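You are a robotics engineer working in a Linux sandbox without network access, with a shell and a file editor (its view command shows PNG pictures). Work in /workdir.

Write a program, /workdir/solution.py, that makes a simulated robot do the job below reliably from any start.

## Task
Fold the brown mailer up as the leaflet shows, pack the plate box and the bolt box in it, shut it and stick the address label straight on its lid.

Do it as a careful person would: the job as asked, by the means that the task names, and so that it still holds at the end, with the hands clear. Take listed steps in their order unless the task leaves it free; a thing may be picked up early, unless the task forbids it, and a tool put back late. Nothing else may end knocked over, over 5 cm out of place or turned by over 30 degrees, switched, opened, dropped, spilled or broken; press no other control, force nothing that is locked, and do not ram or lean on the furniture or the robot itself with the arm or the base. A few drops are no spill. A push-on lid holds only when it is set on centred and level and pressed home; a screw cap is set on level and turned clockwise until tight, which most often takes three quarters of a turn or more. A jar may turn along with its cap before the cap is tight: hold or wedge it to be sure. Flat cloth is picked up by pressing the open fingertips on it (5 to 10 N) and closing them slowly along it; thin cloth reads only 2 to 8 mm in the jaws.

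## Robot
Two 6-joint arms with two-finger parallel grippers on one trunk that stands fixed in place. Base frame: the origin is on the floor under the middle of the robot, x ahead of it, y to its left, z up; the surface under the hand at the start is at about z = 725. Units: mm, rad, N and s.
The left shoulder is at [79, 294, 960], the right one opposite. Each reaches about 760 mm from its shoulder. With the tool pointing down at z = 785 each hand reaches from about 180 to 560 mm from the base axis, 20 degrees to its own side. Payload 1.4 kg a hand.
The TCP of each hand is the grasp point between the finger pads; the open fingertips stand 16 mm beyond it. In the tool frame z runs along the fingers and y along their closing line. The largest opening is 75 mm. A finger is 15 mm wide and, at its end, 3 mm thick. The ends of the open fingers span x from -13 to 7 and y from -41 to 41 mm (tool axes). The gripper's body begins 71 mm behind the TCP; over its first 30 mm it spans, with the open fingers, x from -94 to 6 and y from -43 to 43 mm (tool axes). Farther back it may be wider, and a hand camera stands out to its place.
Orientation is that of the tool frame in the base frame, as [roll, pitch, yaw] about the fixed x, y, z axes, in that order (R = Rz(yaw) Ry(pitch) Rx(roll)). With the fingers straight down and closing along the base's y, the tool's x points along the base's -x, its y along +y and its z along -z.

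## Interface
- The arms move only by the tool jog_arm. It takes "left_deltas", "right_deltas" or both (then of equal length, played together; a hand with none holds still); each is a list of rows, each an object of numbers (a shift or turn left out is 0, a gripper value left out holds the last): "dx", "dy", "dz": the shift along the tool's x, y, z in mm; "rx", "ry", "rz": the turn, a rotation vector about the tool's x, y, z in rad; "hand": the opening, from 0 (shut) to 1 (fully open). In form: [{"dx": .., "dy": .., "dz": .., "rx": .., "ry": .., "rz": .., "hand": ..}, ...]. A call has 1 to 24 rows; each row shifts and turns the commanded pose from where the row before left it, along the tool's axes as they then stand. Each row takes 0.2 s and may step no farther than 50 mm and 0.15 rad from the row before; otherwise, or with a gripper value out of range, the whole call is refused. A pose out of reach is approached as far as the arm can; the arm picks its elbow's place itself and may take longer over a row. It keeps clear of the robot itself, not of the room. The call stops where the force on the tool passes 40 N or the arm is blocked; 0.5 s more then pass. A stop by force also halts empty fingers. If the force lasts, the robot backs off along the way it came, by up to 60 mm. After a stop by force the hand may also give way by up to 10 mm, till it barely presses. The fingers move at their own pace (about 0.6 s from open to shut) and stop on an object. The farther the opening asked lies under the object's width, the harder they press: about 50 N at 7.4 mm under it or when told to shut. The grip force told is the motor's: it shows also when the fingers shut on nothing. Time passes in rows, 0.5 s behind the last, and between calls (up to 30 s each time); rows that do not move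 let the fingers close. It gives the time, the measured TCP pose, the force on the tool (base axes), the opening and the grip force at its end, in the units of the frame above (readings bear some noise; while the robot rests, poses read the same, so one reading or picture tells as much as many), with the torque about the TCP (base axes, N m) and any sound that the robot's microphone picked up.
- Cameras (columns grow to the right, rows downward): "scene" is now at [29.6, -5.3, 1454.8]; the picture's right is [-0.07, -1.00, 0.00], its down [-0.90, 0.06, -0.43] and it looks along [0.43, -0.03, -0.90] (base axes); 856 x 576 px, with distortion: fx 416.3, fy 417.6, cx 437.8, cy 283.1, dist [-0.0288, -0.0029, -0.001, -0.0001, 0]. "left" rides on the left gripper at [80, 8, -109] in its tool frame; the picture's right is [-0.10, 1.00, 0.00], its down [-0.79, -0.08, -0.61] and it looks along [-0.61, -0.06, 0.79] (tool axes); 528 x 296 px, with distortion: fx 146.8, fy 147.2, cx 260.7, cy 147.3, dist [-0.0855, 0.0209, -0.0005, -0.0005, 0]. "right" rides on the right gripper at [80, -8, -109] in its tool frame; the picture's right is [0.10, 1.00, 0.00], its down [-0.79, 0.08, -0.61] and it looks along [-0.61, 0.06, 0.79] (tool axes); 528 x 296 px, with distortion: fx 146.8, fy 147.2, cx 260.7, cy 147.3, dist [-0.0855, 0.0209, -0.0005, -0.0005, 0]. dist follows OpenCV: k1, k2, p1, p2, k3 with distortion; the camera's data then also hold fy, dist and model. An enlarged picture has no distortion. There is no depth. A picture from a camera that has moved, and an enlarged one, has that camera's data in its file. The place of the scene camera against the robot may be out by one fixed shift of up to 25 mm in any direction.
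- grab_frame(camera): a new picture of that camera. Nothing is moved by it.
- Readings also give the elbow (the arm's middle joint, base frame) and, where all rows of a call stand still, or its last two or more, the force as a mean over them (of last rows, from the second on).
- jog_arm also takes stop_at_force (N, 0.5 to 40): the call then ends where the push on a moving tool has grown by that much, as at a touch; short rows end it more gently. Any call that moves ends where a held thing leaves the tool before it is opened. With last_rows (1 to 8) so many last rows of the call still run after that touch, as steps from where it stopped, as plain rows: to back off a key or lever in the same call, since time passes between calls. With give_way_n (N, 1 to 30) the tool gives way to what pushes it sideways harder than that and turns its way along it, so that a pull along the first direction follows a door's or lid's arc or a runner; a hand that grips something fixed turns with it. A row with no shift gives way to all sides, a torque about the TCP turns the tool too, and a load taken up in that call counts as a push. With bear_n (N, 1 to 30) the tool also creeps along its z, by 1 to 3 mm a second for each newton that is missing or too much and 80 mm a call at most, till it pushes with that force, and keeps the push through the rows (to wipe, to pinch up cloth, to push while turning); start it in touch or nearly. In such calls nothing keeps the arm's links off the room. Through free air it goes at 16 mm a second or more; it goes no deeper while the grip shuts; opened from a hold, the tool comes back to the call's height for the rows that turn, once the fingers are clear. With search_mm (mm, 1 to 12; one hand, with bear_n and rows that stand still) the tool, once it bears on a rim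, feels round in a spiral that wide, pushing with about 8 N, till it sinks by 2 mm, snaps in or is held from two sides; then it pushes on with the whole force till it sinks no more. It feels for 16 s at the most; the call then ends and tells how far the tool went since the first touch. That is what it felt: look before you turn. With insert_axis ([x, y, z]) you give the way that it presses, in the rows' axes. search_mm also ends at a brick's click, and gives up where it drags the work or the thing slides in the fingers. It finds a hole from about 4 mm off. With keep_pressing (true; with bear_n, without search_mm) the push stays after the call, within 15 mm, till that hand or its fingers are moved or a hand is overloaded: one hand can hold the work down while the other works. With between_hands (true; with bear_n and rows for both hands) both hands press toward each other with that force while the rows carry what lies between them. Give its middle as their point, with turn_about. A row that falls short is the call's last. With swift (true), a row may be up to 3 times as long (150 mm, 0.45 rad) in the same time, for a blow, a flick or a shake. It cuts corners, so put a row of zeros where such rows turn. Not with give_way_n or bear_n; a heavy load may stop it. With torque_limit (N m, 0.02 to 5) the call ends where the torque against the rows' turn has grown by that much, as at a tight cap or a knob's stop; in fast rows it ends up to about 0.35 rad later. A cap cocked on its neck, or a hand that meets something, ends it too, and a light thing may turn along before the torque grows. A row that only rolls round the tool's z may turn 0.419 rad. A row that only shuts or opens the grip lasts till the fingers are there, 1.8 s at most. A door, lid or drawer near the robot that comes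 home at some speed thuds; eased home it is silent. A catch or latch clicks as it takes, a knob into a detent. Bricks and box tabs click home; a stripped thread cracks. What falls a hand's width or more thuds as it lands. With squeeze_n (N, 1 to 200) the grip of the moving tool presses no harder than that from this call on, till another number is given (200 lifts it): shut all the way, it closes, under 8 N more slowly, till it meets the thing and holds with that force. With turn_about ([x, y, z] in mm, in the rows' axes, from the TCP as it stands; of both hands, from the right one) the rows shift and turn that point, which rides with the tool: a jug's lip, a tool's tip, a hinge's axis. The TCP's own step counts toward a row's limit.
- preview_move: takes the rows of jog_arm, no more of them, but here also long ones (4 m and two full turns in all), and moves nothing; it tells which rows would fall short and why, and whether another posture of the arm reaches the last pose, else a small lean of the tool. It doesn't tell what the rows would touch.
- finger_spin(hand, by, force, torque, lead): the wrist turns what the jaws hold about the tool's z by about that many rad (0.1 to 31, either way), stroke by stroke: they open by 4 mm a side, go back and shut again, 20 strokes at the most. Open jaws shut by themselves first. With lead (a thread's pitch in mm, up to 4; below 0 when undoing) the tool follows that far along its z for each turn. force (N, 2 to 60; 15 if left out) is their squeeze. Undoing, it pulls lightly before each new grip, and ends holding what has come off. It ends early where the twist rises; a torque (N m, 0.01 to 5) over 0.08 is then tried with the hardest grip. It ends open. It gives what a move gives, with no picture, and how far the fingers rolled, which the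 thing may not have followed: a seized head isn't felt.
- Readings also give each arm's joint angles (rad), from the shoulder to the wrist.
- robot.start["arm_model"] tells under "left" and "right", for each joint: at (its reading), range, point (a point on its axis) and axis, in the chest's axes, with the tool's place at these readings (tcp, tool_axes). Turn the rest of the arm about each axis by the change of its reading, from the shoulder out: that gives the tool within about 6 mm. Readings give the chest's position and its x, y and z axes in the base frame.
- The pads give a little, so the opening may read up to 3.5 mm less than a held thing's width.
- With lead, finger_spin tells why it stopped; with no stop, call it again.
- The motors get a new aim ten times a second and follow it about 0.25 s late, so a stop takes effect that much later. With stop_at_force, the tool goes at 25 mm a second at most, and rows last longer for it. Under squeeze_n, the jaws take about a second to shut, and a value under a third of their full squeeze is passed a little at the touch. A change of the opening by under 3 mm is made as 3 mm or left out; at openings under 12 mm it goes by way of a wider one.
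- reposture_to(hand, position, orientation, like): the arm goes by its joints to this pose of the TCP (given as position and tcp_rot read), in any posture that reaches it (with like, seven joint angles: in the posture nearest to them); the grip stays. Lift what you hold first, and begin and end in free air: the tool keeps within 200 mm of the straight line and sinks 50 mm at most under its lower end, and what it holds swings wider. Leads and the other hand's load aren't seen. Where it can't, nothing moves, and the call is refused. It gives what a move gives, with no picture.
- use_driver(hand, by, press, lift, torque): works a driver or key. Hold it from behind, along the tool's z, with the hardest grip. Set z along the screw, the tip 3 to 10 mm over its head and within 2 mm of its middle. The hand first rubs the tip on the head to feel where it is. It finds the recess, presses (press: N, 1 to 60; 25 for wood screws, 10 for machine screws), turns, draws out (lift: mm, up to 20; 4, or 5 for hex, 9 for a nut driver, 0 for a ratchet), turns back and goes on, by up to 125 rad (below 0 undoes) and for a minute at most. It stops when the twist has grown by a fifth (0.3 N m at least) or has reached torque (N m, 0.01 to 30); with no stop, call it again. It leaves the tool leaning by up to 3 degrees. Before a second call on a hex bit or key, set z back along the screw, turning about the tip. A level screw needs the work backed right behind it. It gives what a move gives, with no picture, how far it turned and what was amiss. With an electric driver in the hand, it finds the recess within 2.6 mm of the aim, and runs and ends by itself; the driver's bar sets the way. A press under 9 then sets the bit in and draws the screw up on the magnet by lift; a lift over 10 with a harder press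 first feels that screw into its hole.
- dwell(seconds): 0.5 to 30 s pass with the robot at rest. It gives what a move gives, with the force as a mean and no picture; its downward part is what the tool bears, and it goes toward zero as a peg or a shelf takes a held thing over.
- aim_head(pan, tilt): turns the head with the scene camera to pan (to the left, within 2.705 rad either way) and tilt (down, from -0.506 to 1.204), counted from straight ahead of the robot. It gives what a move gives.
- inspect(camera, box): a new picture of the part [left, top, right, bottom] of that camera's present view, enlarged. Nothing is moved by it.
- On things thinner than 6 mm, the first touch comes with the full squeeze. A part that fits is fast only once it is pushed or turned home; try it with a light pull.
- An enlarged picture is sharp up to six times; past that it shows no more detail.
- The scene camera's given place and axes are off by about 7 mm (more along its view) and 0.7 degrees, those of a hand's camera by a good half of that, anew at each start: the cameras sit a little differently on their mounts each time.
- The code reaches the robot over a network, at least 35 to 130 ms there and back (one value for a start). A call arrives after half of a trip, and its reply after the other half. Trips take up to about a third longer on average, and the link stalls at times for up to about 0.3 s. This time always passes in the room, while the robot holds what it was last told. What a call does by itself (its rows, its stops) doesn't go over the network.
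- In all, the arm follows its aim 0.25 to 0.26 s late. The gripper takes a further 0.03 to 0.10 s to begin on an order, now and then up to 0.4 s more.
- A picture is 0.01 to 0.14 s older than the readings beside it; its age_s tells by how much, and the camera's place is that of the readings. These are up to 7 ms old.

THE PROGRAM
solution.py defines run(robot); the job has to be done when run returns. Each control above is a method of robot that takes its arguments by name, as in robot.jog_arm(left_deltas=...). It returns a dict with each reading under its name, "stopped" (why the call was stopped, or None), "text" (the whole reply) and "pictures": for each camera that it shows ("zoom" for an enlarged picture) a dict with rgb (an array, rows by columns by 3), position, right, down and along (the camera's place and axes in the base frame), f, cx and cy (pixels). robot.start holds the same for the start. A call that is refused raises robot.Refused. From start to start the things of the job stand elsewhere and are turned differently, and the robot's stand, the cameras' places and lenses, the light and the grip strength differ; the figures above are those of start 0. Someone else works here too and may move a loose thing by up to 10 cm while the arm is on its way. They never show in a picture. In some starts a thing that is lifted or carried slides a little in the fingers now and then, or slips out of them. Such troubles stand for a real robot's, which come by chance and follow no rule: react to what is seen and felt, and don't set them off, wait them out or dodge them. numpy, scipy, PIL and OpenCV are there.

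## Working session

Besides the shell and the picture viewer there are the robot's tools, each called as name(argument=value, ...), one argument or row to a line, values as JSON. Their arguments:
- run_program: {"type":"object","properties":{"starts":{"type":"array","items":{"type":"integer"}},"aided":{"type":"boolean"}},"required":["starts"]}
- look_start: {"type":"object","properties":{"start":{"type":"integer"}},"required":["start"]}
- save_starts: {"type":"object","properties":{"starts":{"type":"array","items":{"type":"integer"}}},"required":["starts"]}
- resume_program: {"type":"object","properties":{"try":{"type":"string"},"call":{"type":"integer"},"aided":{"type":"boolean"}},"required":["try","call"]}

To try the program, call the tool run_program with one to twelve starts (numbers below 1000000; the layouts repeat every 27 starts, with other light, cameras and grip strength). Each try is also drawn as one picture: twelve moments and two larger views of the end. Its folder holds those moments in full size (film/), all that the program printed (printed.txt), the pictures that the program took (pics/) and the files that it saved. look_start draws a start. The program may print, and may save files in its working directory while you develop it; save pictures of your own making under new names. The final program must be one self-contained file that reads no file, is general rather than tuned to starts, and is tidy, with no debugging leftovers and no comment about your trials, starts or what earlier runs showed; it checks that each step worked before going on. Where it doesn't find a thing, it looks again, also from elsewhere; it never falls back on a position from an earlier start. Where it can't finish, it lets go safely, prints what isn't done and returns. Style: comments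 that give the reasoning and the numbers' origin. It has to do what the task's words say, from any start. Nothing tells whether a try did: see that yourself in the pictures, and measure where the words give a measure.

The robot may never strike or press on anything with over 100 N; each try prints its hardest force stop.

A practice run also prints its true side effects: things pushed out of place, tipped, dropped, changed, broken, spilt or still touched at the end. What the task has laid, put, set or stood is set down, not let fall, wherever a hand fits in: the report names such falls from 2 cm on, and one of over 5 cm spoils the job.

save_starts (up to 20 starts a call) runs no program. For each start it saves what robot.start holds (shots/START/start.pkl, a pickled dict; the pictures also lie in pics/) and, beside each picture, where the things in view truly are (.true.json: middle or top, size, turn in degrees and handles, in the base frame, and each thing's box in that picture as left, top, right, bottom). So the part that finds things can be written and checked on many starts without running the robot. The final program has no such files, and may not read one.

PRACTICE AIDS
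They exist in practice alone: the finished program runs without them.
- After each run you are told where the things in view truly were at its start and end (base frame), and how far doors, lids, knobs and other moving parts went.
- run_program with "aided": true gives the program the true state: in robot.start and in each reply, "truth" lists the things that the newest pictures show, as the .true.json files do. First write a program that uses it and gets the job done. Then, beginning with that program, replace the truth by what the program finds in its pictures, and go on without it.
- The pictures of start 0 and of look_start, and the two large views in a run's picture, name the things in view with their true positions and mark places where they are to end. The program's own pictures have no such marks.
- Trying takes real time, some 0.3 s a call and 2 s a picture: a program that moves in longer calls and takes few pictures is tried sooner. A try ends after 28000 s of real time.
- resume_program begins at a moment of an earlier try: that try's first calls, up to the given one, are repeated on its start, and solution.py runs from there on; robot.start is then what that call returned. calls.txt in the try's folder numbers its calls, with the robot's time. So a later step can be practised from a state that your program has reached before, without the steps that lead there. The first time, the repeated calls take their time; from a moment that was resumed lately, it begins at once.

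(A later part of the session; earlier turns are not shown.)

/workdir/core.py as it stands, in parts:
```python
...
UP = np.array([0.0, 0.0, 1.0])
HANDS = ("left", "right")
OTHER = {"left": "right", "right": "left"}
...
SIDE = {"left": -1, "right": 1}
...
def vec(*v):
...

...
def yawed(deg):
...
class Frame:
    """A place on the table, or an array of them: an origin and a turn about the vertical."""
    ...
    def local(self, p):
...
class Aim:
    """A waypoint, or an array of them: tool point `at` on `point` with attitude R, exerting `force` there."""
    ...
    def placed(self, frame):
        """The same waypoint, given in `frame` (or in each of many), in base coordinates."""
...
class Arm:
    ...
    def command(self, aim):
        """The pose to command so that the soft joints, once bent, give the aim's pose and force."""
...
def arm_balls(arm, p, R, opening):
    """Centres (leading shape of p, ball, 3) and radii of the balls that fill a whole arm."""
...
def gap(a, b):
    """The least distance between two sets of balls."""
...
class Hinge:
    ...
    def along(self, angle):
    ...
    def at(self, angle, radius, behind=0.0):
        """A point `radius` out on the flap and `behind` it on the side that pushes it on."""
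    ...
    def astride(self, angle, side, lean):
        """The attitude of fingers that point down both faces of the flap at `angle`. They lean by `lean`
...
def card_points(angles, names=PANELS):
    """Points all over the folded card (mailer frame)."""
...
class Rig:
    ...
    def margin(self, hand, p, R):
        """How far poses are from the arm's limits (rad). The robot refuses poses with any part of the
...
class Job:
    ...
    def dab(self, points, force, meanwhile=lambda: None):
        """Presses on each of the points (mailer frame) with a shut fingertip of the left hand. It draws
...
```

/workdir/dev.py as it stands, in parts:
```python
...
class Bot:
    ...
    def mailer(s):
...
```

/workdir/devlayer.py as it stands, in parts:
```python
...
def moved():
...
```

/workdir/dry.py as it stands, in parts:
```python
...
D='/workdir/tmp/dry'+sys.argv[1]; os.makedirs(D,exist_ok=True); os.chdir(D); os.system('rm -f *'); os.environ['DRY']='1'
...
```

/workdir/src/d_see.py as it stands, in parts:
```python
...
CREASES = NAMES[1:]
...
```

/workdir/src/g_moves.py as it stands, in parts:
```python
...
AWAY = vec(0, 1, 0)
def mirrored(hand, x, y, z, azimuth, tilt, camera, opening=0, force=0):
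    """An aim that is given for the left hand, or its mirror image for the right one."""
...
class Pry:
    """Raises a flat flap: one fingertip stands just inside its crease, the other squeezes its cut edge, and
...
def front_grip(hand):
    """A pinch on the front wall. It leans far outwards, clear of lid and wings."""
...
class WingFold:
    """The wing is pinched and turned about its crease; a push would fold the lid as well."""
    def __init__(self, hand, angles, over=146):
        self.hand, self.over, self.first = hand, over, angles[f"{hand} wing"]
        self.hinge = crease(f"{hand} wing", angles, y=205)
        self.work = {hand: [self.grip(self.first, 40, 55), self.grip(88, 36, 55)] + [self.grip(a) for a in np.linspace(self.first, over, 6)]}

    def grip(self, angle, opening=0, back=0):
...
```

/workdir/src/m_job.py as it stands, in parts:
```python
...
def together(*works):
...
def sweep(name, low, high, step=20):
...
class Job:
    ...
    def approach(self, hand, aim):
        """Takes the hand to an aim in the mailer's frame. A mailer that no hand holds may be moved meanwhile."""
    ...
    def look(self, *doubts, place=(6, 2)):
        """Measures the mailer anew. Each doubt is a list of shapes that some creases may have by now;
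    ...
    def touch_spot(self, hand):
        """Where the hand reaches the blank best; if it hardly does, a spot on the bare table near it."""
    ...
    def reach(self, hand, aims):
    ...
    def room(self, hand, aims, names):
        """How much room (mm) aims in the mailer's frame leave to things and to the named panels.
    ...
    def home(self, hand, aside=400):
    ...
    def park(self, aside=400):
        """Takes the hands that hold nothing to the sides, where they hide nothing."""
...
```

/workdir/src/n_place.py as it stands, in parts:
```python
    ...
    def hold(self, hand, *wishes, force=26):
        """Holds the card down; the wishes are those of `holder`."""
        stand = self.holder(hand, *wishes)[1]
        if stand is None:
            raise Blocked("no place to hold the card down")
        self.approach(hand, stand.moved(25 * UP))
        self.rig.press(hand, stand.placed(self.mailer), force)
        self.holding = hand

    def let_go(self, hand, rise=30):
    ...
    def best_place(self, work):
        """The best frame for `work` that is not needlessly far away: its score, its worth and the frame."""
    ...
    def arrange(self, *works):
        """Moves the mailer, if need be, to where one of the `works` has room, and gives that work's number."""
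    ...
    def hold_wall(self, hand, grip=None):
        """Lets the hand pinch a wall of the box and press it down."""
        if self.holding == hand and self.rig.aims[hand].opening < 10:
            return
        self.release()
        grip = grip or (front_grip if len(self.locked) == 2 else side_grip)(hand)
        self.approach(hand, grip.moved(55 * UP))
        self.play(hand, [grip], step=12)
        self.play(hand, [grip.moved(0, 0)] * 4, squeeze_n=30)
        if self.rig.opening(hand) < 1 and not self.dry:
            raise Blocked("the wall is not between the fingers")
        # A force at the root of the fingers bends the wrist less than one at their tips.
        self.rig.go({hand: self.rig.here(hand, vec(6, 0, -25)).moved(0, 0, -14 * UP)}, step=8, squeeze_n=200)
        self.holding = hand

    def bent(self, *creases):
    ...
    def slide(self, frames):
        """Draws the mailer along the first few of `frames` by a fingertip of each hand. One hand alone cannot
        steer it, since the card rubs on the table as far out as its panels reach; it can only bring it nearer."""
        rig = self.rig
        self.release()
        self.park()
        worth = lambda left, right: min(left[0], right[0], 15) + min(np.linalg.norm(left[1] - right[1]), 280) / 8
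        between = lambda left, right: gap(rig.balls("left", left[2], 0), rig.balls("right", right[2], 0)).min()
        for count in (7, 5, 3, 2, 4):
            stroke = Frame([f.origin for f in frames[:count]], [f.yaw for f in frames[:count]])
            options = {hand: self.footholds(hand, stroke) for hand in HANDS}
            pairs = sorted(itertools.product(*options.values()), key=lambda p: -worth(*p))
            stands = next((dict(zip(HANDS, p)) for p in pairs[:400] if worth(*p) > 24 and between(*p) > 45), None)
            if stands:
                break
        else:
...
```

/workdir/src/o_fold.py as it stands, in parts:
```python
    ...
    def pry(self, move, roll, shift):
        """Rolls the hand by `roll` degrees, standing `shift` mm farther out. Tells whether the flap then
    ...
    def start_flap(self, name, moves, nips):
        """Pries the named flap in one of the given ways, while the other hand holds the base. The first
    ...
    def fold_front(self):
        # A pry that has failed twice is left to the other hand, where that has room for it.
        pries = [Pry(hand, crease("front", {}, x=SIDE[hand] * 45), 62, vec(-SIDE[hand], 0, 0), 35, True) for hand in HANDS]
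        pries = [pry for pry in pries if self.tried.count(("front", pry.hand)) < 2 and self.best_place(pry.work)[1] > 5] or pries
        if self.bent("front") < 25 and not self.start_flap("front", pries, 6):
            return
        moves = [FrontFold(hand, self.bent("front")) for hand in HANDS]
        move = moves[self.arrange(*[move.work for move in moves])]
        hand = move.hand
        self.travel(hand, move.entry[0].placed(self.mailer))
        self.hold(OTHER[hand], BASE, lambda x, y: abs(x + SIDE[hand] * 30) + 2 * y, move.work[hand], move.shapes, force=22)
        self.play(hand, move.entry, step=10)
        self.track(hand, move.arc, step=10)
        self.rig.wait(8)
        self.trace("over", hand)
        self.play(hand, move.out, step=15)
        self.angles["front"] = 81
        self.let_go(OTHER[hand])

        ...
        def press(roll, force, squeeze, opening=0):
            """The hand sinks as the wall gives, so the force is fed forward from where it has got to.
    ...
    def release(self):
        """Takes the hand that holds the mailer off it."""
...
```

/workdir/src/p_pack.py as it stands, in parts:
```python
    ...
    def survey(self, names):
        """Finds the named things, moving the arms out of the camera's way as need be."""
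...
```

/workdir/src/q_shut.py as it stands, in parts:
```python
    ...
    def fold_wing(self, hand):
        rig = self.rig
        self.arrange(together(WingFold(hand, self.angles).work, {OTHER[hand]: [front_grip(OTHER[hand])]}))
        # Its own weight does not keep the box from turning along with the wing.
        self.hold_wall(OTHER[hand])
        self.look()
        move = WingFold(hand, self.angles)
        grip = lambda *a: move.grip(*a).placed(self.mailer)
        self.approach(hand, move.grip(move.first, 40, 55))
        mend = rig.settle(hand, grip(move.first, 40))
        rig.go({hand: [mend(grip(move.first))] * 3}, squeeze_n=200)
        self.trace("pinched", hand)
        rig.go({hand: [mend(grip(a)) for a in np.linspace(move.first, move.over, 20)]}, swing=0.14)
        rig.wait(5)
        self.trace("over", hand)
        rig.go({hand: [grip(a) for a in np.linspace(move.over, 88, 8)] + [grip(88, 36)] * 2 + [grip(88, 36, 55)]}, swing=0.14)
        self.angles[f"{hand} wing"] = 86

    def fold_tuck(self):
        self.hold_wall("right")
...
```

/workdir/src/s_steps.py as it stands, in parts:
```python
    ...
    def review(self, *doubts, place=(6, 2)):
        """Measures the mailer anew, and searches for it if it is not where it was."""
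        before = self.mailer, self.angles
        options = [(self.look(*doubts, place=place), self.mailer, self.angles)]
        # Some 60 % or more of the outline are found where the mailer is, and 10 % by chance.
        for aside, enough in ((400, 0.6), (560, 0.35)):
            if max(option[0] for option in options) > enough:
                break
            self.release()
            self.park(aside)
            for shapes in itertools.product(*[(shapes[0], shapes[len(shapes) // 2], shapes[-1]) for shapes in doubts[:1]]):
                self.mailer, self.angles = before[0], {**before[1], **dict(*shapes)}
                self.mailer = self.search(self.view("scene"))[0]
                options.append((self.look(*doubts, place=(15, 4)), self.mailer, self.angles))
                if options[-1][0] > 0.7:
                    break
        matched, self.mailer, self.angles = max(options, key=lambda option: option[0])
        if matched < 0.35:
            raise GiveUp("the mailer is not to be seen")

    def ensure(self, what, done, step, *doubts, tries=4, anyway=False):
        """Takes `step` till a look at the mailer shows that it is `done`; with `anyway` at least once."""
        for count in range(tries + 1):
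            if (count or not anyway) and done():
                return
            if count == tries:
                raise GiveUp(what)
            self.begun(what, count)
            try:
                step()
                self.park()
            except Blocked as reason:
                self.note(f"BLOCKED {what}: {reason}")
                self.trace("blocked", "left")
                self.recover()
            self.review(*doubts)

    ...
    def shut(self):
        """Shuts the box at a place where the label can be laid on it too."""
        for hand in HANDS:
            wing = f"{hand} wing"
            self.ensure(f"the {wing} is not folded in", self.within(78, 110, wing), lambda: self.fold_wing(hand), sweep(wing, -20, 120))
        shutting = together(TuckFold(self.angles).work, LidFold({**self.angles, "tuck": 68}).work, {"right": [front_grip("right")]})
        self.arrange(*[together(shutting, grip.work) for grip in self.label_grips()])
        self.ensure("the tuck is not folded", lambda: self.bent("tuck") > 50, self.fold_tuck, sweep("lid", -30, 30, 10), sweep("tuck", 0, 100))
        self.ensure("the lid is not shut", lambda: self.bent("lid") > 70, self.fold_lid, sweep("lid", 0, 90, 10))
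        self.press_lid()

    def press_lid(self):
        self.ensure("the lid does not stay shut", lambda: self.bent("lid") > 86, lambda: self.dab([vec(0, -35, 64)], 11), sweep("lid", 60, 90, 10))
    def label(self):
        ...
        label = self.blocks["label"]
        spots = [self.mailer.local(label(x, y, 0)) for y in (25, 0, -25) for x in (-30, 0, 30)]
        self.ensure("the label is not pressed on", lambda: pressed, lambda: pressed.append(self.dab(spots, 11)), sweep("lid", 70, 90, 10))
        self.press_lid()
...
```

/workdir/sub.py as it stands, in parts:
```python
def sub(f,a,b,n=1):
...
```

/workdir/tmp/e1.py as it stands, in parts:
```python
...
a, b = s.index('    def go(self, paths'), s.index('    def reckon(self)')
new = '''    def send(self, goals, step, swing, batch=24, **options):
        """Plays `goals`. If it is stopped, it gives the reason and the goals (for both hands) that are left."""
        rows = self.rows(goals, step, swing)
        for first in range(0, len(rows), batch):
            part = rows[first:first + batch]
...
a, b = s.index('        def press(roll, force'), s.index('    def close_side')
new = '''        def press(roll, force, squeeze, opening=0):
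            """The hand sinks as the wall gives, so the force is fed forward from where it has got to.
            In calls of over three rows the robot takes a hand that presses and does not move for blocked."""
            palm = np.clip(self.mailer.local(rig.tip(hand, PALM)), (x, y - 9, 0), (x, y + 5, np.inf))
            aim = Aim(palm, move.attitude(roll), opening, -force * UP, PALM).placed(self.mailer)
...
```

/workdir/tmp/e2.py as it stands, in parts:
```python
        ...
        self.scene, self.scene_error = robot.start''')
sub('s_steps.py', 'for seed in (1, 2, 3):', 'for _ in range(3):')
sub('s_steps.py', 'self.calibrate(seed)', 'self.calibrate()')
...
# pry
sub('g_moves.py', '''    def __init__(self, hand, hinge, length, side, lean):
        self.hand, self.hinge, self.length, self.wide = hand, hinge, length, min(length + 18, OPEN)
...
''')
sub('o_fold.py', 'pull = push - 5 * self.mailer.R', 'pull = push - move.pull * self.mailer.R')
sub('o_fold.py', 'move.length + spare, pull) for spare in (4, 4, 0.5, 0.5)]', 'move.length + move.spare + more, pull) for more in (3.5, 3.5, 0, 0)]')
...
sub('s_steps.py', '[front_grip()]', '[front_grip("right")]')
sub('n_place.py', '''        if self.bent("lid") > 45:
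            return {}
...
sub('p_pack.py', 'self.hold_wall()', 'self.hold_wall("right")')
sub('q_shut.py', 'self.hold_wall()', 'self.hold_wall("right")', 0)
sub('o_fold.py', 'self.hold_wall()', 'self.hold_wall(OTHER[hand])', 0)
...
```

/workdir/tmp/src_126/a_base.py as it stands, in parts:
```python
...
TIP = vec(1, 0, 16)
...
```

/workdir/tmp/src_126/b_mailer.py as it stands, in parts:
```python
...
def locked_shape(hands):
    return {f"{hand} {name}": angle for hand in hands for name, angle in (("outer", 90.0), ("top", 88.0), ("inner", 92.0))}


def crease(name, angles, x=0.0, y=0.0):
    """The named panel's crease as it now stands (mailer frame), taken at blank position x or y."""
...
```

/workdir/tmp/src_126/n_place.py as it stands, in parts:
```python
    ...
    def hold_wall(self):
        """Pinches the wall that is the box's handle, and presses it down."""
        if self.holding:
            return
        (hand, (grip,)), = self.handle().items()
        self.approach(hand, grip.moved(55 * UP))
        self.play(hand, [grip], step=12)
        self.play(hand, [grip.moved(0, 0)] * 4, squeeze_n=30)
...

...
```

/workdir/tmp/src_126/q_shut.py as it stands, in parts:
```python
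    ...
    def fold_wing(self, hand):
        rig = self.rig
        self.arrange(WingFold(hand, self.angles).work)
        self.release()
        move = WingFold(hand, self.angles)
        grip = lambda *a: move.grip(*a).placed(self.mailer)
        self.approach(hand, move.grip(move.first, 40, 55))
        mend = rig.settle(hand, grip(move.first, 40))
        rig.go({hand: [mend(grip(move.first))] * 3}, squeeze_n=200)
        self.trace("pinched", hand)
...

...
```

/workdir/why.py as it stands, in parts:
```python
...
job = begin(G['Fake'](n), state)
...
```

```bash
cd /workdir && cat > tmp/e3.py <<'E'
from sub import sub
sub('b_mailer.py', '''    return {f"{hand} {name}": angle for hand in hands for name, angle in (("outer", 90.0), ("top", 88.0), ("inner", 92.0))}
''', '''    """The creases that the locked sides on these hands' sides hold fast."""
    held = {"outer": 90.0, "top": 88.0, "inner": 92.0, "front ear": 90.0, "back ear": 90.0}
    return {f"{hand} {name}": angle for hand in hands for name, angle in held.items()} | {wall: 89.0 for wall in ("front", "back") if hands}
''')
sub('s_steps.py', '''        before = self.mailer, self.angles
''', '''        before, doubts = (self.mailer, self.angles), [shapes for shapes in doubts if locked_shape(self.locked).keys().isdisjoint(shapes[0])]
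''')
sub('s_steps.py', '''with `anyway` at least once."""
        for count in range(tries + 1):
            if (count or not anyway) and done():''', '''with `anyway` once in any case."""
        for count in range(tries + 1):
            if (count == tries or not anyway) and done():''')
sub('s_steps.py', '''                step()
                self.park()
''', '''                step()
                anyway = False
                self.park()
''')
sub('s_steps.py', '''lambda: pressed, lambda: pressed.append(self.dab(spots, 11)), sweep("lid", 70, 90, 10))''', '''self.labelled, lambda: self.dab(spots, 11), sweep("lid", 70, 90, 10), anyway=True)''')
sub('s_steps.py', '''        self.press_lid()
        self.survey(["label"])
''', '''        self.press_lid()
''')
sub('n_place.py', '''            return
        self.release()
        grip = grip or''', '''            return
        if self.holding:
            self.release()
            self.look()
        grip = grip or''')
sub('o_fold.py', '''        # A pry that has failed twice is left to the other hand, where that has room for it.
        pries = [Pry(hand, crease("front", {}, x=SIDE[hand] * 45), 62, vec(-SIDE[hand], 0, 0), 35, True) for hand in HANDS]
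        pries = [pry for pry in pries if self.tried.count(("front", pry.hand)) < 2 and self.best_place(pry.work)[1] > 5] or pries
        if self.bent("front") < 25 and not self.start_flap("front", pries, 6):
            return
''', '''        if self.bent("front") < 25:
            pries = [Pry(hand, crease("front", {}, x=SIDE[hand] * 45), 62, vec(-SIDE[hand], 0, 0), 35, True) for hand in HANDS]
            # A pry that has failed twice is left to the other hand, if that has room for it.
            fresh = [pry for pry in pries if self.tried.count(("front", pry.hand)) < 2]
            if not self.start_flap("front", fresh if len(fresh) == 1 and self.best_place(fresh[0].work)[1] > 5 else pries, 6):
                return
''')
E
PYTHONPATH=. python3 tmp/e3.py; python3 --version; ./build.sh whole.py; cat dryall.sh; (time STARTS="13 21 3 25" ./dryall.sh) 2>&1 | tail -3; python3 drysum.py 13 21 3 25 | cut -c1-400
```

```text
Python 3.13.15
#!/bin/bash
cd /workdir; cp solution.py tmp/sol_dry.py; mkdir -p tmp/dryout; rm -f tmp/dryout/*
export SOL=/workdir/tmp/sol_dry.py OMP_NUM_THREADS=1 OPENBLAS_NUM_THREADS=1
printf "%s\n" ${STARTS:-$(seq 0 26)} | xargs -P ${P:-2} -I{} sh -c "nice python3 dry.py {} '==|WARN|arrange|slide|route|grip|pusher cost|attempt [0-9]{3}|NEAR.*(box|feeder|leaflet)|holder' > tmp/dryout/{}.txt 2>&1"
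echo done > tmp/dryout/done
real	4m48.021s
user	8m44.961s
sys	0m6.527s
13 sl9 bws:route5 bws:worth10 bbp:grip-29,21,28 lwf:Wfold_wing rwf:Whold_wall rwf:Wfold_wing N:draw/bolt 1
21 sl3 rwf:Wfold_wing
3 sl7 lsc:route-49 bws:route7 bws:worth12 lwf:Wfold_wing rwf:Wfold_wing N:draw/bolt 2
25 sl5 fws:route9 lfe:Wlet_go lwf:Wfold_wing rwf:Wfold_wing
```

```bash
cd /workdir && for s in 13 21 3 25; do echo "--$s"; sed -n '/wing folded in/,/lid shut/p' tmp/dryout/$s.txt | cut -c1-160 | grep -v "^   route"; done; grep -h "pusher cost" tmp/dryout/*.txt | cut -c1-60 | awk '{print $3}' | tr '\n' ' '
```

```text
--13
== 1321s left wing folded in
   arrange from [345. 220.] -47 worth [-117.] to [415. 180.] -71 worth 25
   arranged [415. 180.] -71 worth [25.]
WARN fold_wing:2357 left margin 0.35 cmd 0.35 gap 2
WARN fold_wing:2360 left margin 0.35 cmd 0.35 gap 2
== 1360s right wing folded in
   arrange from [415. 180.] -71 worth [-242.] to [330.  87.] -71 worth 21
   arranged [330.  87.] -71 worth [21.]
WARN hold_wall:1719 left margin 0.22 cmd -0.11 gap 416
WARN fold_wing:2357 right margin 0.21 cmd 0.21 gap -10
WARN fold_wing:2360 right margin 0.21 cmd 0.21 gap -10
   label grips 14:-1/-15/0 14:1/15/180 14:-1/-15/180 14:-1/0/0 14:-1/0/180 14:1/0/180
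   arrange from [330.  87.] -71 worth [-99. -99. -99. -99. -99. -99. -99. -99. -99. -99. -99. -99. -99. -99. -99.] to [475. 147.] -61 worth 23
   arranged [475. 147.] -61 worth [  18.   23.   12.   23.   22.   23.  -61.   23.   23.   23.   22. -175.    1.   23.  -78.]
== 1416s tuck folded
== 1477s lid shut
--21
== 1056s left wing folded in
   arrange from [380. 200.] -47 worth [-68.] to [415. 220.] -66 worth 26
   arranged [415. 220.] -66 worth [26.]
WARN fold_wing:2357 left margin 0.36 cmd 0.36 gap 10
WARN fold_wing:2360 left margin 0.36 cmd 0.36 gap 10
== 1094s right wing folded in
   arrange from [415. 220.] -66 worth [-320.] to [370.   7.] -82 worth 25
   arranged [370.   7.] -82 worth [25.]
WARN fold_wing:2357 right margin 0.33 cmd 0.33 gap -12
WARN fold_wing:2360 right margin 0.33 cmd 0.33 gap -12
   label grips 14:1/15/0 14:-1/0/0 14:1/0/0 13:1/30/0 13:1/-15/0 13:-1/15/0
   arrange from [370.   7.] -82 worth [ -71.  -98.  -67. -182. -199.  -92.  -84.  -70. -142.] to [450.  47.] -79 worth 25
   arranged [450.  47.] -79 worth [ 17. -23.  13.  25.  20. -10.  16.  19.  24.]
== 1147s tuck folded
== 1207s lid shut
--3
== 1205s left wing folded in
   arrange from [415.  40.] 297 worth [-82.] to [405.  60.] -87 worth 26
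   arranged [405.  60.] 273 worth [26.]
WARN fold_wing:2357 left margin 0.35 cmd 0.35 gap -10
WARN fold_wing:2360 left margin 0.35 cmd 0.35 gap -10
== 1241s right wing folded in
   arrange from [405.  60.] 273 worth [-83.] to [390.  13.] -79 worth 26
   arranged [390.  13.] 281 worth [26.]
WARN fold_wing:2357 right margin 0.36 cmd 0.36 gap -13
WARN fold_wing:2360 right margin 0.36 cmd 0.36 gap -13
   label grips 14:-1/-15/0 14:-1/-15/180 14:1/15/0 14:-1/0/0 14:-1/0/180 14:1/0/0
   arrange from [390.  13.] 281 worth [-182. -126. -149. -203. -153. -162. -141.  -68.  -90. -190. -214. -144.  -68.] to [460.  53.] -74 worth 26
   arranged [460.  53.] 286 worth [  9. -66.  26.   1.   6.  23.  24. -10.  21.  16. -67.  26.  25.]
== 1290s tuck folded
== 1350s lid shut
--25
== 1099s left wing folded in
   arrange from [430. 133.] -50 worth [-90.] to [430. 153.] -74 worth 26
   arranged [430. 153.] -74 worth [26.]
WARN fold_wing:2357 left margin 0.35 cmd 0.35 gap 2
WARN fold_wing:2360 left margin 0.35 cmd 0.35 gap 2
== 1137s right wing folded in
   arrange from [430. 153.] -74 worth [-180.] to [360.  40.] -74 worth 26
   arranged [360.  40.] -74 worth [26.]
WARN fold_wing:2357 right margin 0.37 cmd 0.37 gap -13
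WARN fold_wing:2360 right margin 0.37 cmd 0.37 gap -13
   label grips 14:-1/-15/0 14:-1/-15/180 14:-1/0/0 14:-1/0/180 14:1/0/180 14:1/0/0
   arrange from [360.  40.] -74 worth [-71. -71. -71. -71. -71. -71. -71. -71. -71. -71. -71. -71. -71. -71.] to [470.  73.] -74 worth 25
   arranged [470.  73.] -74 worth [  20.  -66.   17.    5.   20.   25. -143.  -13.   25.   20.   22. -320.  -71. -254.]
== 1190s tuck folded
== 1249s lid shut
25 32 142 91 32 34 125 91 25 33 136 91 31 34 87 89 
```

```bash
cd /workdir && cat why.py | head -30; cat > tmp/wg.py <<'E'
job.angles.update({'left wing': 0, 'right wing': 0})
for hand, place in (('left', (430, 153, -74)), ('right', (360, 40, -74)), ('left', (405, 60, -87)), ('right', (400, 0, -85))):
    job.mailer = Frame((place[0], place[1], 725.), place[2]); o = OTHER[hand]
    job.angles[f'{o} wing'] = 86 if hand == 'right' else 0
    W = [a.placed(job.mailer) for a in WingFold(hand, job.angles).work[hand]]
    out = []
    def fg(x, lean):
        h = crease('front', {}, x=x * SIDE[o]); return Aim(h.at(90, 36), h.astride(90, vec(-SIDE[o], 0, 0), lean), 24)
    def sg(y, lean):
        h = crease(f'{o} outer', {}, y=y); return Aim(h.at(90, 28, -3.2), h.astride(90, AWAY, lean), 32)
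    for tag, g in [(f'f{x}/{l}', fg(x, l)) for x, l in ((45, 42), (65, 42), (65, 50))] + [(f's{y}/{l}', sg(y, l)) for y, l in ((29, 48), (0, 48), (0, 35), (-15, 25))]:
        G = g.placed(job.mailer); gb = arm_balls(job.rig.arms[o], G.tcp, G.R, 0)
        gp = min(gap(arm_balls(job.rig.arms[hand], a.tcp, a.R, 0), gb) for a in W)
        out.append(f"{tag}: gap {gp:.0f} room {job.room(o, [g, g.moved(55 * UP)], LID):.0f} cmd {job.rig.margin(o, *job.rig.arms[o].command(Aim(G.tcp + G.R @ vec(6, 0, -25), G.R, 0, -14 * UP, vec(6, 0, -25)))):.2f}")
    print(hand, place, *out, sep='\n   ')
E
python3 why.py runs/126_start25/left_wing_folded_in.pkl "$(cat tmp/wg.py)"
```

```text
# python3 why.py state.pkl 'python code using job, why(frame, work)'
import sys, os, runpy, pickle, re
sys.path.insert(0, '/workdir'); os.environ['DRY'] = '1'
src = open('/workdir/dry.py').read().split("D='/workdir/tmp/dry'")[0]
G = {}; exec(src, G)
state = os.path.abspath(sys.argv[1]); n = int(re.search(r'start(\d+)', state)[1]) % 27
os.makedirs('/workdir/tmp/why', exist_ok=True); os.chdir('/workdir/tmp/why')
import glob
core = ''.join(open(f).read() for f in sorted(glob.glob('/workdir/src/[a-y]_*.py'))) + open('/workdir/devlayer.py').read()
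exec(compile(core, 'core', 'exec'))
job = begin(G['Fake'](n), state)
Job.note = lambda s, *t: print('  ', *t)
def why(frame, work, below=14):
    print('place', frame.origin[:2], f'{frame.yaw:.0f}', 'space+5', job.space(frame[None])[0] + 5)
    for hand, steps in work.items():
        arm = job.rig.arms[hand]
        for i, step in enumerate(steps):
            aim = step.placed(frame); c, r = arm_balls(arm, aim.tcp, aim.R, step.opening)
            q = arm.solve(aim.tcp, aim.R)[0]
            d = {'margin': 100 * job.rig.margin(hand, aim.tcp, aim.R), 'cmd': 100 * job.rig.margin(hand, *arm.command(aim)) + 4}
            for name, cloud in job.things.items(): d[name] = (cKDTree(cloud - 6 * UP * ('box' in name)).query(c)[0] - r).min()
            d['card'] = (cKDTree(frame(card_points(job.angles))).query(c[-LINKS:])[0] - r[-LINKS:]).min() + 10
            if step.tcp[2] < 25 and step.force[2] < -5: d['edge'] = aim.tcp[0] - job.edge - 25
            low = {k: round(float(v)) for k, v in d.items() if v < below}
            if low: print(' ', hand, i, low, 'q', np.degrees(q))
exec(sys.argv[2])
left
   (430, 153, -74)
   f45/42: gap -18 room 40 cmd 0.88
   f65/42: gap -17 room 46 cmd 0.87
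   f65/50: gap -4 room 53 cmd 0.81
   s29/48: gap -11 room 20 cmd 1.04
   s0/48: gap -6 room 49 cmd 0.79
   s0/35: gap -13 room 24 cmd 1.01
   s-15/25: gap -13 room 20 cmd 0.84
right
   (360, 40, -74)
   f45/42: gap -18 room 26 cmd 0.24
   f65/42: gap -17 room 27 cmd 0.19
   f65/50: gap -4 room 23 cmd 0.15
   s29/48: gap -25 room -12 cmd -0.20
   s0/48: gap -10 room -12 cmd -0.44
   s0/35: gap -23 room -12 cmd -0.28
   s-15/25: gap -23 room -15 cmd -0.22
left
   (405, 60, -87)
   f45/42: gap -18 room 46 cmd 0.99
   f65/42: gap -17 room 49 cmd 0.97
   f65/50: gap -4 room 61 cmd 0.86
   s29/48: gap -14 room 20 cmd 0.52
   s0/48: gap -9 room 49 cmd 0.26
   s0/35: gap -13 room 24 cmd 0.47
   s-15/25: gap -13 room 20 cmd 0.56
right
   (400, 0, -85)
   f45/42: gap -18 room 26 cmd 0.66
   f65/42: gap -17 room 27 cmd 0.62
   f65/50: gap -4 room 27 cmd 0.53
   s29/48: gap -17 room -12 cmd 0.28
   s0/48: gap -11 room 10 cmd 0.03
   s0/35: gap -13 room -12 cmd 0.22
   s-15/25: gap -13 room -15 cmd 0.30
```

```bash
cd /workdir && cat > tmp/wg.py <<'E'
job.angles.update({'left wing': 0, 'right wing': 0})
for hand, place in (('left', (430, 153, -74)), ('right', (380, 20, -78))):
    job.mailer = Frame((place[0], place[1], 725.), place[2]); o = OTHER[hand]
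    job.angles[f'{o} wing'] = 86 if hand == 'right' else 0
    def fg(x, lean):
        h = crease('front', {}, x=x * SIDE[o]); return Aim(h.at(90, 36), h.astride(90, vec(-SIDE[o], 0, 0), lean), 24)
    for wl, flip in ((45, 180), (55, 180), (65, 180), (45, 0), (60, 0)):
        m = WingFold(hand, job.angles)
        W = [Aim(m.hinge.at(a, 35), m.hinge.astride(a, -UP, wl) @ yawed(flip), 0).placed(job.mailer) for a in (0, 30, 60, 90, 110, 130, 146)]
        out = []
        for x, l in ((45, 42), (65, 50), (65, 58), (65, 66)):
            g = fg(x, l); G = g.placed(job.mailer); gb = arm_balls(job.rig.arms[o], G.tcp, G.R, 0)
            gs = [gap(arm_balls(job.rig.arms[hand], a.tcp, a.R, 0), gb) for a in W]
            k = int(np.argmin(gs)); wb = arm_balls(job.rig.arms[hand], W[k].tcp, W[k].R, 0); D = np.linalg.norm(wb[0][:, None] - gb[0], axis=2) - wb[1][:, None] - gb[1]; i, j = np.unravel_index(D.argmin(), D.shape)
            out.append(f"f{x}/{l}: {np.array(gs[3:])} b{i - len(wb[1])},{j - len(wb[1])} room {job.room(o, [g, g.moved(55 * UP)], LID):.0f}")
        print(hand, wl, flip, 'reach', np.array([100 * job.reach(hand, [a]) for a in W]), *out, sep='  ')
E
python3 why.py runs/126_start25/left_wing_folded_in.pkl "$(cat tmp/wg.py)"; grep -n "def astride" -B2 -A12 src/b_mailer.py
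```

```text
left  45  180  reach  [49. 84. 62. 69. 88. 75. 39.]  f45/42: [ 95.  49.  -7. -18.] b-12,-20 room 40  f65/50: [125.  78.  18.  -4.] b-12,-20 room 53  f65/58: [139.  92.  31.   6.] b-12,-28 room 52  f65/66: [154. 106.  45.  17.] b-12,-28 room 44
left  55  180  reach  [ 57.  99.  82.  87. 102.  77.  49.]  f45/42: [104.  62.  17.   4.] b-12,-11 room 40  f65/50: [132.  88.  41.  20.] b-12,-20 room 53  f65/58: [146. 102.  52.  34.] b-12,-28 room 52  f65/66: [161. 117.  65.  44.] b-12,-28 room 44
left  65  180  reach  [ 62.  92. 103. 103.  89.  70.  52.]  f45/42: [113.  77.  42.  11.] b-12,-11 room 40  f65/50: [140. 103.  67.  48.] b-12,-20 room 53  f65/58: [153. 116.  77.  62.] b-12,-20 room 52  f65/66: [168. 130.  89.  72.] b-12,-28 room 44
left  45  0  reach  [ 68.  -4. -82. -61.  -8.  45.  45.]  f45/42: [ 72.  17. -21. -64.] b-11,-11 room 40  f65/50: [107.  51.   9. -26.] b-11,-11 room 53  f65/58: [122.  67.  25.  -0.] b-11,-11 room 52  f65/66: [138.  83.  40.  24.] b-11,-11 room 44
left  60  0  reach  [ 60.  -5. -80. -59. -10.  34.  52.]  f45/42: [ 79.  35.   6. -12.] b-11,-11 room 40  f65/50: [112.  64.  32.  24.] b-11,-11 room 53  f65/58: [127.  79.  45.  43.] b-19,-28 room 52  f65/66: [143.  94.  59.  56.] b-19,-28 room 44
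right  45  180  reach  [38. 91. 94. 91. 88. 76. 31.]  f45/42: [ 95.  49.  -7. -18.] b-12,-18 room 26  f65/50: [125.  78.  18.  -4.] b-12,-18 room 27  f65/58: [139.  92.  31.   6.] b-12,-27 room 28  f65/66: [154. 106.  45.  17.] b-12,-27 room 23
right  55  180  reach  [ 36.  90. 116. 100.  95.  64.  31.]  f45/42: [104.  62.  17. -11.] b-12,-11 room 26  f65/50: [132.  88.  41.  20.] b-12,-18 room 27  f65/58: [146. 102.  52.  34.] b-12,-27 room 28  f65/66: [161. 117.  65.  44.] b-12,-27 room 23
right  65  180  reach  [33. 70. 89. 86. 73. 51. 29.]  f45/42: [111.  77.  32.  -9.] b-12,-11 room 26  f65/50: [140. 103.  67.  39.] b-12,-11 room 27  f65/58: [153. 116.  77.  62.] b-12,-18 room 28  f65/66: [168. 130.  89.  72.] b-12,-27 room 23
right  45  0  reach  [ 40. -10. -81. -72. -25.  27.  32.]  f45/42: [ 72.  17. -43. -42.] b-11,-11 room 26  f65/50: [107.  51.   5. -26.] b-11,-11 room 27  f65/58: [122.  67.  25.  -2.] b-11,-11 room 28  f65/66: [138.  83.  40.  23.] b-11,-11 room 23
right  60  0  reach  [ 39.  -9. -78. -69. -23.  22.  34.]  f45/42: [79. 35. -2. -8.] b-16,-11 room 26  f65/50: [112.  64.  32.  22.] b-11,-11 room 27  f65/58: [127.  79.  45.  43.] b-19,-27 room 28  f65/66: [143.  94.  59.  56.] b-19,-27 room 23
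52-        return self.point + radius * self.along(angle) - behind * self.normal(angle)
53-
54:    def astride(self, angle, side, lean):
55-        """The attitude of fingers that point down both faces of the flap at `angle`. They lean by `lean`
56-        towards `side`, a way along the crease; the camera is on the other side."""
57-        return axes(side * sin(lean) - self.along(angle) * cos(lean), -side)
58-
59-
60-def panel_poses(angles):
61-    """For each panel the (R, t) that takes points of the flat blank to their folded places."""
62-    poses = {}
63-    for name, (parent, point, way, _) in PANELS.items():
64-        if parent is None:
65-            poses[name] = np.eye(3), vec(0, 0, CARD / 2)
66-            continue
```

```bash
cd /workdir && cat > tmp/wg.py <<'E'
job.angles.update({'left wing': 0, 'right wing': 0, 'lid': -2})
for hand, place in (('left', (430, 153, -74)), ('right', (380, 20, -78))):
    job.mailer = Frame((place[0], place[1], 725.), place[2]); o = OTHER[hand]
    job.angles[f'{o} wing'] = 86 if hand == 'right' else 0
    def fg(x, lean, r):
        h = crease('front', {}, x=x * SIDE[o]); return Aim(h.at(90, r), h.astride(90, vec(-SIDE[o], 0, 0), lean), 24)
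    for wl, y, over in ((45, 205, 146), (50, 205, 146), (54, 205, 146), (50, 215, 146), (50, 205, 142)):
        h = crease(f'{hand} wing', job.angles, y=y)
        A = [Aim(h.at(a, 35), h.astride(a, -UP, wl) @ yawed(180), 0) for a in (0, 30, 60, 90, 110, 130, over)]
        W = [a.placed(job.mailer) for a in A]
        out = []
        for x, l, r in ((45, 52, 38), (45, 58, 44), (40, 62, 44), (30, 66, 44)):
            g = fg(x, l, r); G = g.placed(job.mailer); gb = arm_balls(job.rig.arms[o], G.tcp, G.R, 0)
            gs = [gap(arm_balls(job.rig.arms[hand], a.tcp, a.R, 0), gb) for a in W]
            out.append(f"f{x}/{l}/{r}: {np.array(gs[5:])} room {job.room(o, [g], [f'{o} top', f'{o} inner', f'{o} outer']):.0f} z {(gb[0][:, 2] - gb[1]).min() - 725:.0f} m {job.rig.margin(o, *job.rig.arms[o].command(Aim(G.tcp + G.R @ vec(6, 0, -25), G.R, 0, -14 * UP, vec(6, 0, -25)))):.2f}")
        print(hand, wl, y, 'lid', f"{job.room(hand, A[-1:], ['lid', 'tuck']):.0f}", *out, sep='  ')
E
python3 why.py runs/126_start25/left_wing_folded_in.pkl "$(cat tmp/wg.py)"; for r in runs/1{07,15,17,25,26}_start*; do grep -A12 "wing folded in" $r/verbose.txt 2>/dev/null | grep -E "fold_wing" | grep -oE "[LR]wing=[0-9]+.*|M\[.*" | tr '\n' ';' | sed "s|^|$r |" | cut -c1-250; echo; done | grep runs
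```

```text
left  45  205  lid  7  f45/52/38: [  9. -13.] room 13 z 38 m 0.80  f45/58/44: [12. -7.] room 11 z 27 m 0.71  f40/62/44: [15. -2.] room 9 z 15 m 0.65  f30/66/44: [15. -1.] room 6 z 4 m 0.60
left  50  205  lid  4  f45/52/38: [21.  0.] room 13 z 38 m 0.80  f45/58/44: [23.  5.] room 11 z 27 m 0.71  f40/62/44: [26. 10.] room 9 z 15 m 0.65  f30/66/44: [26. 12.] room 6 z 4 m 0.60
left  54  205  lid  1  f45/52/38: [31. 11.] room 13 z 38 m 0.80  f45/58/44: [33. 16.] room 11 z 27 m 0.71  f40/62/44: [36. 20.] room 9 z 15 m 0.65  f30/66/44: [36. 22.] room 6 z 4 m 0.60
left  50  215  lid  7  f45/52/38: [30. 10.] room 13 z 38 m 0.80  f45/58/44: [31. 13.] room 11 z 27 m 0.71  f40/62/44: [34. 18.] room 9 z 15 m 0.65  f30/66/44: [35. 20.] room 6 z 4 m 0.60
left  50  205  lid  6  f45/52/38: [21.  6.] room 13 z 38 m 0.80  f45/58/44: [23. 11.] room 11 z 27 m 0.71  f40/62/44: [26. 13.] room 9 z 15 m 0.65  f30/66/44: [26. 14.] room 6 z 4 m 0.60
right  45  205  lid  7  f45/52/38: [  9. -13.] room 13 z 38 m 0.37  f45/58/44: [12. -7.] room 11 z 27 m 0.31  f40/62/44: [15. -2.] room 9 z 15 m 0.29  f30/66/44: [15. -1.] room 6 z 4 m 0.29
right  50  205  lid  4  f45/52/38: [21.  0.] room 13 z 38 m 0.37  f45/58/44: [23.  5.] room 11 z 27 m 0.31  f40/62/44: [26. 10.] room 9 z 15 m 0.29  f30/66/44: [26. 12.] room 6 z 4 m 0.29
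right  54  205  lid  1  f45/52/38: [31. 11.] room 13 z 38 m 0.37  f45/58/44: [33. 16.] room 11 z 27 m 0.31  f40/62/44: [36. 20.] room 9 z 15 m 0.29  f30/66/44: [36. 22.] room 6 z 4 m 0.29
right  50  215  lid  7  f45/52/38: [30. 10.] room 13 z 38 m 0.37  f45/58/44: [31. 13.] room 11 z 27 m 0.31  f40/62/44: [34. 18.] room 9 z 15 m 0.29  f30/66/44: [35. 20.] room 6 z 4 m 0.29
right  50  205  lid  6  f45/52/38: [21.  6.] room 13 z 38 m 0.37  f45/58/44: [23. 11.] room 11 z 27 m 0.31  f40/62/44: [26. 13.] room 9 z 15 m 0.29  f30/66/44: [26. 14.] room 6 z 4 m 0.29
```

```bash
cd /workdir && cat > tmp/e4.py <<'E'
from sub import sub
sub('q_shut.py', '''        self.arrange(together(WingFold(hand, self.angles).work, {OTHER[hand]: [front_grip(OTHER[hand])]}))
        # Its own weight does not keep the box from turning along with the wing.
        self.hold_wall(OTHER[hand])
        self.look()
        move = WingFold(hand, self.angles)
        grip = lambda *a: move.grip(*a).placed(self.mailer)
''', '''        self.arrange(WingFold(hand, self.angles).work)
        self.release()
        self.look()
        move = WingFold(hand, self.angles)
        grip = lambda *a: move.grip(*a).placed(self.mailer)
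        self.stand(OTHER[hand], move.rest, 10)
''')
sub('q_shut.py', '''        self.angles[f"{hand} wing"] = 86
''', '''        self.angles[f"{hand} wing"] = 86
        self.release()
''')
sub('n_place.py', '''        self.approach(hand, stand.moved(25 * UP))
        self.rig.press(hand, stand.placed(self.mailer), force)
        self.holding = hand
''', '''        self.stand(hand, stand, force)

    def stand(self, hand, aim, force):
        self.approach(hand, aim.moved(25 * UP))
        self.rig.press(hand, aim.placed(self.mailer), force)
        self.holding = hand
''')
sub('g_moves.py', '''        self.work = {hand: [self.grip(self.first, 40, 55), self.grip(88, 36, 55)] + [self.grip(a) for a in np.linspace(self.first, over, 6)]}
''', '''        # Its own weight does not keep the box from turning along. So the other hand lays the slanted edges
        # of its fingers across the side wall, where it is out of the way.
        self.rest = Aim((-105 * SIDE[hand], -28, 66), mirrored(OTHER[hand], 0, 0, 0, 0, 44, 0).R, 24, at=vec(-22, 0, -2))
        self.work = {hand: [self.grip(self.first, 40, 55), self.grip(88, 36, 55)] + [self.grip(a) for a in np.linspace(self.first, over, 6)],
                     OTHER[hand]: [self.rest.moved(0, force=-10 * UP)]}
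''')
E
PYTHONPATH=. python3 tmp/e4.py; grep -n "^SIDE\|^HANDS" src/a_base.py; cat > tmp/wg.py <<'E'
job.angles.update({'left wing': 0, 'right wing': 0, 'lid': -2})
for hand in HANDS:
    o = OTHER[hand]; job.angles[f'{o} wing'] = 86 if hand == 'right' else 0
    m = WingFold(hand, job.angles); sc, w, job.mailer = job.best_place(m.work)
    G = m.rest.placed(job.mailer); gb = arm_balls(job.rig.arms[o], G.tcp, G.R, 24)
    W = [a.placed(job.mailer) for a in m.work[hand]]
    print(hand, sc, w, job.mailer.origin, job.mailer.yaw, np.array([gap(arm_balls(job.rig.arms[hand], a.tcp, a.R, 0), gb) for a in W]), job.room(o, [m.rest], LID), m.rest.tcp + m.rest.R @ TIP, m.rest.R[:, 2] * 10, m.rest.R[:, 0] * 10, card_points(job.angles, ['left top'])[:, 2].max())
E
python3 why.py runs/126_start25/left_wing_folded_in.pkl "$(cat tmp/wg.py)"
```

```text
12:HANDS = ("left", "right")
15:SIDE = {"left": -1, "right": 1}
left 22.680836103423044 24.763311893530744 [440. 120. 725.] -74.0 [261. 154. 218. 206. 180. 146.  95.  21.] 32.91898652793797 [ 76. -28.  69.] [-7.  0. -7.] [-7.  0.  7.] 64.72335656588638
right 12.9850897219401 20.110473949063298 [425. -60. 725.] -95.33333333333333 [261. 154. 218. 206. 180. 146. 102.  21.] 20.66966187655501 [-76. -28.  69.] [ 7.  0. -7.] [7. 0. 7.] 64.72335656588638
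```

```bash
cd /workdir && PYTHONPATH=. python3 -c "
from sub import sub
sub('g_moves.py', '-28, 66), mirrored(OTHER[hand], 0, 0, 0, 0, 44, 0).R, 24, at=vec(-22, 0, -2))', '-24, 66), mirrored(OTHER[hand], 0, 0, 0, 0, 44, 0).R, 24, at=vec(-19, 0, 1))')
" && ./build.sh whole.py && STARTS="13 25" ./dryall.sh; python3 drysum.py 13 25 | cut -c1-400; for s in 13 25; do sed -n '/wing folded in/,/tuck folded/p' tmp/dryout/$s.txt | cut -c1-160 | grep -v "^   route"; done
cat > tmp/ts.py <<'E'
for place in ((486, 255, -89), (487, 141, -35), (526, 241, 155), (317, -15, 141), (490, -145, 79), (397, 223, -87)):
    job.mailer = Frame((place[0], place[1], 725.), place[2]); job.angles = dict.fromkeys(CREASES, 0.)
    for hand in HANDS:
        job.rig.aims[OTHER[hand]] = job.home(OTHER[hand])
        a = job.touch_spot(hand); print(place, hand, a.point, job.mailer.local(a.point), f'{job.reach(hand, [a]):.2f}')
E
python3 why.py runs/126_start25/left_side_come_off_the.pkl "$(cat tmp/ts.py)"
```

```text
13 sl9 bws:route5 bws:worth10 bbp:grip-29,21,28 lwf:Wfold_wing rwf:Wfold_wing N:draw/bolt 1
25 sl5 fws:route9 lfe:Wlet_go lwf:Wfold_wing rwf:Wfold_wing
== 1321s left wing folded in
   arrange from [345. 220.] -47 worth [-117.] to [430. 200.] -66 worth 24
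   arranged [430. 200.] -66 worth [24.]
WARN fold_wing:2364 left margin 0.31 cmd 0.31 gap 7
WARN fold_wing:2367 left margin 0.31 cmd 0.31 gap 7
== 1387s right wing folded in
   arrange from [430. 200.] -66 worth [-320.] to [345.  60.] -79 worth 16
   arranged [345.  60.] -79 worth [16.]
WARN fold_wing:2364 right margin 0.16 cmd 0.16 gap 9
WARN fold_wing:2367 right margin 0.16 cmd 0.16 gap 9
   label grips 14:-1/-15/0 14:1/15/180 14:-1/-15/180 14:-1/0/0 14:-1/0/180 14:1/0/180
   arrange from [345.  60.] -79 worth [-101. -101. -101. -101. -101. -101. -101. -101. -101. -101. -101. -101. -101. -101. -101.] to [475. 147.] -61 worth 23
   arranged [475. 147.] -61 worth [  18.   23.   12.   23.   22.   23.  -61.   23.   23.   23.   22. -175.    1.   23.  -78.]
== 1474s tuck folded
== 1099s left wing folded in
   arrange from [430. 133.] -50 worth [-90.] to [445. 180.] -69 worth 24
   arranged [445. 180.] -69 worth [24.]
WARN fold_wing:2364 left margin 0.32 cmd 0.32 gap 7
WARN fold_wing:2367 left margin 0.32 cmd 0.32 gap 7
== 1163s right wing folded in
   arrange from [445. 180.] -69 worth [-320.] to [405. -40.] -95 worth 21
   arranged [405. -40.] -95 worth [21.]
WARN fold_wing:2364 right margin 0.23 cmd 0.23 gap 5
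WARN fold_wing:2367 right margin 0.23 cmd 0.23 gap 5
   label grips 14:-1/-15/0 14:-1/-15/180 14:-1/0/0 14:-1/0/180 14:1/0/180 14:1/0/0
   arrange from [405. -40.] -95 worth [-106. -106. -106. -106. -106. -106. -106. -106. -106. -106. -106. -106. -106. -106.] to [450.  13.] -71 worth 24
   arranged [450.  13.] -71 worth [ -28.  -31.  -29.   17.   24.   20.  -95.   16.   20.   23.    4. -293.  -62. -169.]
== 1245s tuck folded
(486, 255, -89) left [395. 323. 728.] [-70. -90.   3.] 1.01
(486, 255, -89) right [289. 102. 725.] [ 150. -200.    0.] 0.22
(487, 141, -35) left [385. 213. 728.] [-125.    0.    3.] 1.01
(487, 141, -35) right [372. -23. 725.] [  -0. -200.    0.] 0.67
(526, 241, 155) left [390. 304. 728.] [150.   0.   3.] 1.03
(526, 241, 155) right [348.  26. 728.] [ 70. 270.   3.] 0.61
(317, -15, 141) left [355.  32. 728.] [  0. -60.   3.] 0.85
(317, -15, 141) right [353. -82. 728.] [-70.  30.   3.] 0.83
(490, -145, 79) left [356. -48. 728.] [ 70. 150.   3.] 0.65
(490, -145, 79) right [ 359. -191.  728.] [-70. 120.   3.] 0.92
(397, 223, -87) left [392. 323. 728.] [-100.    0.    3.] 1.02
(397, 223, -87) right [407.  23. 728.] [200.   0.   3.] 0.22
```

```bash
cd /workdir && sed -n 1,45p src/b_mailer.py
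```

```text
# ---------------------------------------------------------------- the mailer

CARD = 3.0


def _blank():
    """The die-cut blank, measured off a rectified picture (mm; x along the box, y to the lid).
    name: (parent, a point of its crease, the way it lies from there, outline)."""
    both = lambda half: half + [(-x, y) for x, y in half[::-1]]
    notch = [(11, -124), (8, -117), (3, -113.5)]
    panels = {
        "base": (None, None, None, both([(108, -62), (108, 62)])),
        "front": ("base", (0, -62), (0, -1), both([(105.5, -62), (105.5, -124)] + notch)),
        "back": ("base", (0, 62), (0, 1), both([(105, 62), (105, 124.6)])),
        "lid": ("back", (0, 124.6), (0, 1), both([(97, 124.6), (97, 243)])),
        "tuck": ("lid", (0, 243), (0, 1), both([(92.5, 243), (92.5, 282), (90, 291), (83, 298), (73, 301)])),
    }
    ear = [(105, 64), (159, 64), (163, 68), (163, 106), (138, 120), (105, 121.5)]
    wing = [(97, 128), (108, 130), (120, 138), (134, 153), (151, 177), (151, 220), (97, 238)]
    for hand, s in SIDE.items():
        flap = lambda parent, x, outline: (parent, (s * x, 0), (s, 0), [(s * a, b) for a, b in outline])
        panels.update({
            f"{hand} front ear": flap("front", 105, [(x, -y) for x, y in ear]),
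            f"{hand} back ear": flap("back", 105, ear),
            f"{hand} wing": flap("lid", 96.5, wing),
            f"{hand} outer": flap("base", 108, [(108, -63), (171, -63), (171, 63), (108, 63)]),
            f"{hand} top": flap(f"{hand} outer", 171, [(171, -59), (177.4, -59), (177.4, 59), (171, 59)]),
            f"{hand} inner": flap(f"{hand} top", 177.4, [(177.4, -59), (240, -56), (240, 56), (177.4, 59)]),
        })
    return panels


PANELS = _blank()


class Hinge:
    """A crease through `point`; its flap lies along `flat` at 0 degrees and along `raised` at 90."""

    def __init__(self, point, flat, raised=UP):
        self.point, self.flat, self.raised = np.asarray(point, float), np.asarray(flat, float), raised

    def along(self, angle):
        return self.flat * cos(angle) + self.raised * sin(angle)
```

```bash
cd /workdir && PYTHONPATH=. python3 -c "
from sub import sub
sub('g_moves.py', 'angles, y=205)', 'angles, y=209)')
sub('g_moves.py', 'astride(angle, -UP, 45) @ yawed(180)', 'astride(angle, -UP, 49) @ yawed(180)')
sub('g_moves.py', 'self.rest.moved(0, force=-10 * UP)', 'self.rest.moved(0, force=-9 * UP)')
sub('q_shut.py', 'move.rest, 10)', 'move.rest, 9)')
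" && ./build.sh whole.py && STARTS="25" ./dryall.sh; python3 drysum.py 25 | cut -c1-400; grep WARN tmp/dryout/25.txt; rm -rf tmp/src_128; cp -r src tmp/src_128
```

```text
25 sl5 fws:route9 lfe:Wlet_go rwf:Wfold_wing
WARN let_go:1623 right margin -0.01 cmd -0.01 gap 255
WARN travel:1556 right margin 0.07 cmd 0.07 gap 279
WARN fold_wing:2364 left margin 0.31 cmd 0.31 gap 11
WARN fold_wing:2367 left margin 0.31 cmd 0.31 gap 11
WARN fold_wing:2364 right margin 0.20 cmd 0.20 gap 8
WARN fold_wing:2367 right margin 0.20 cmd 0.20 gap 8
```

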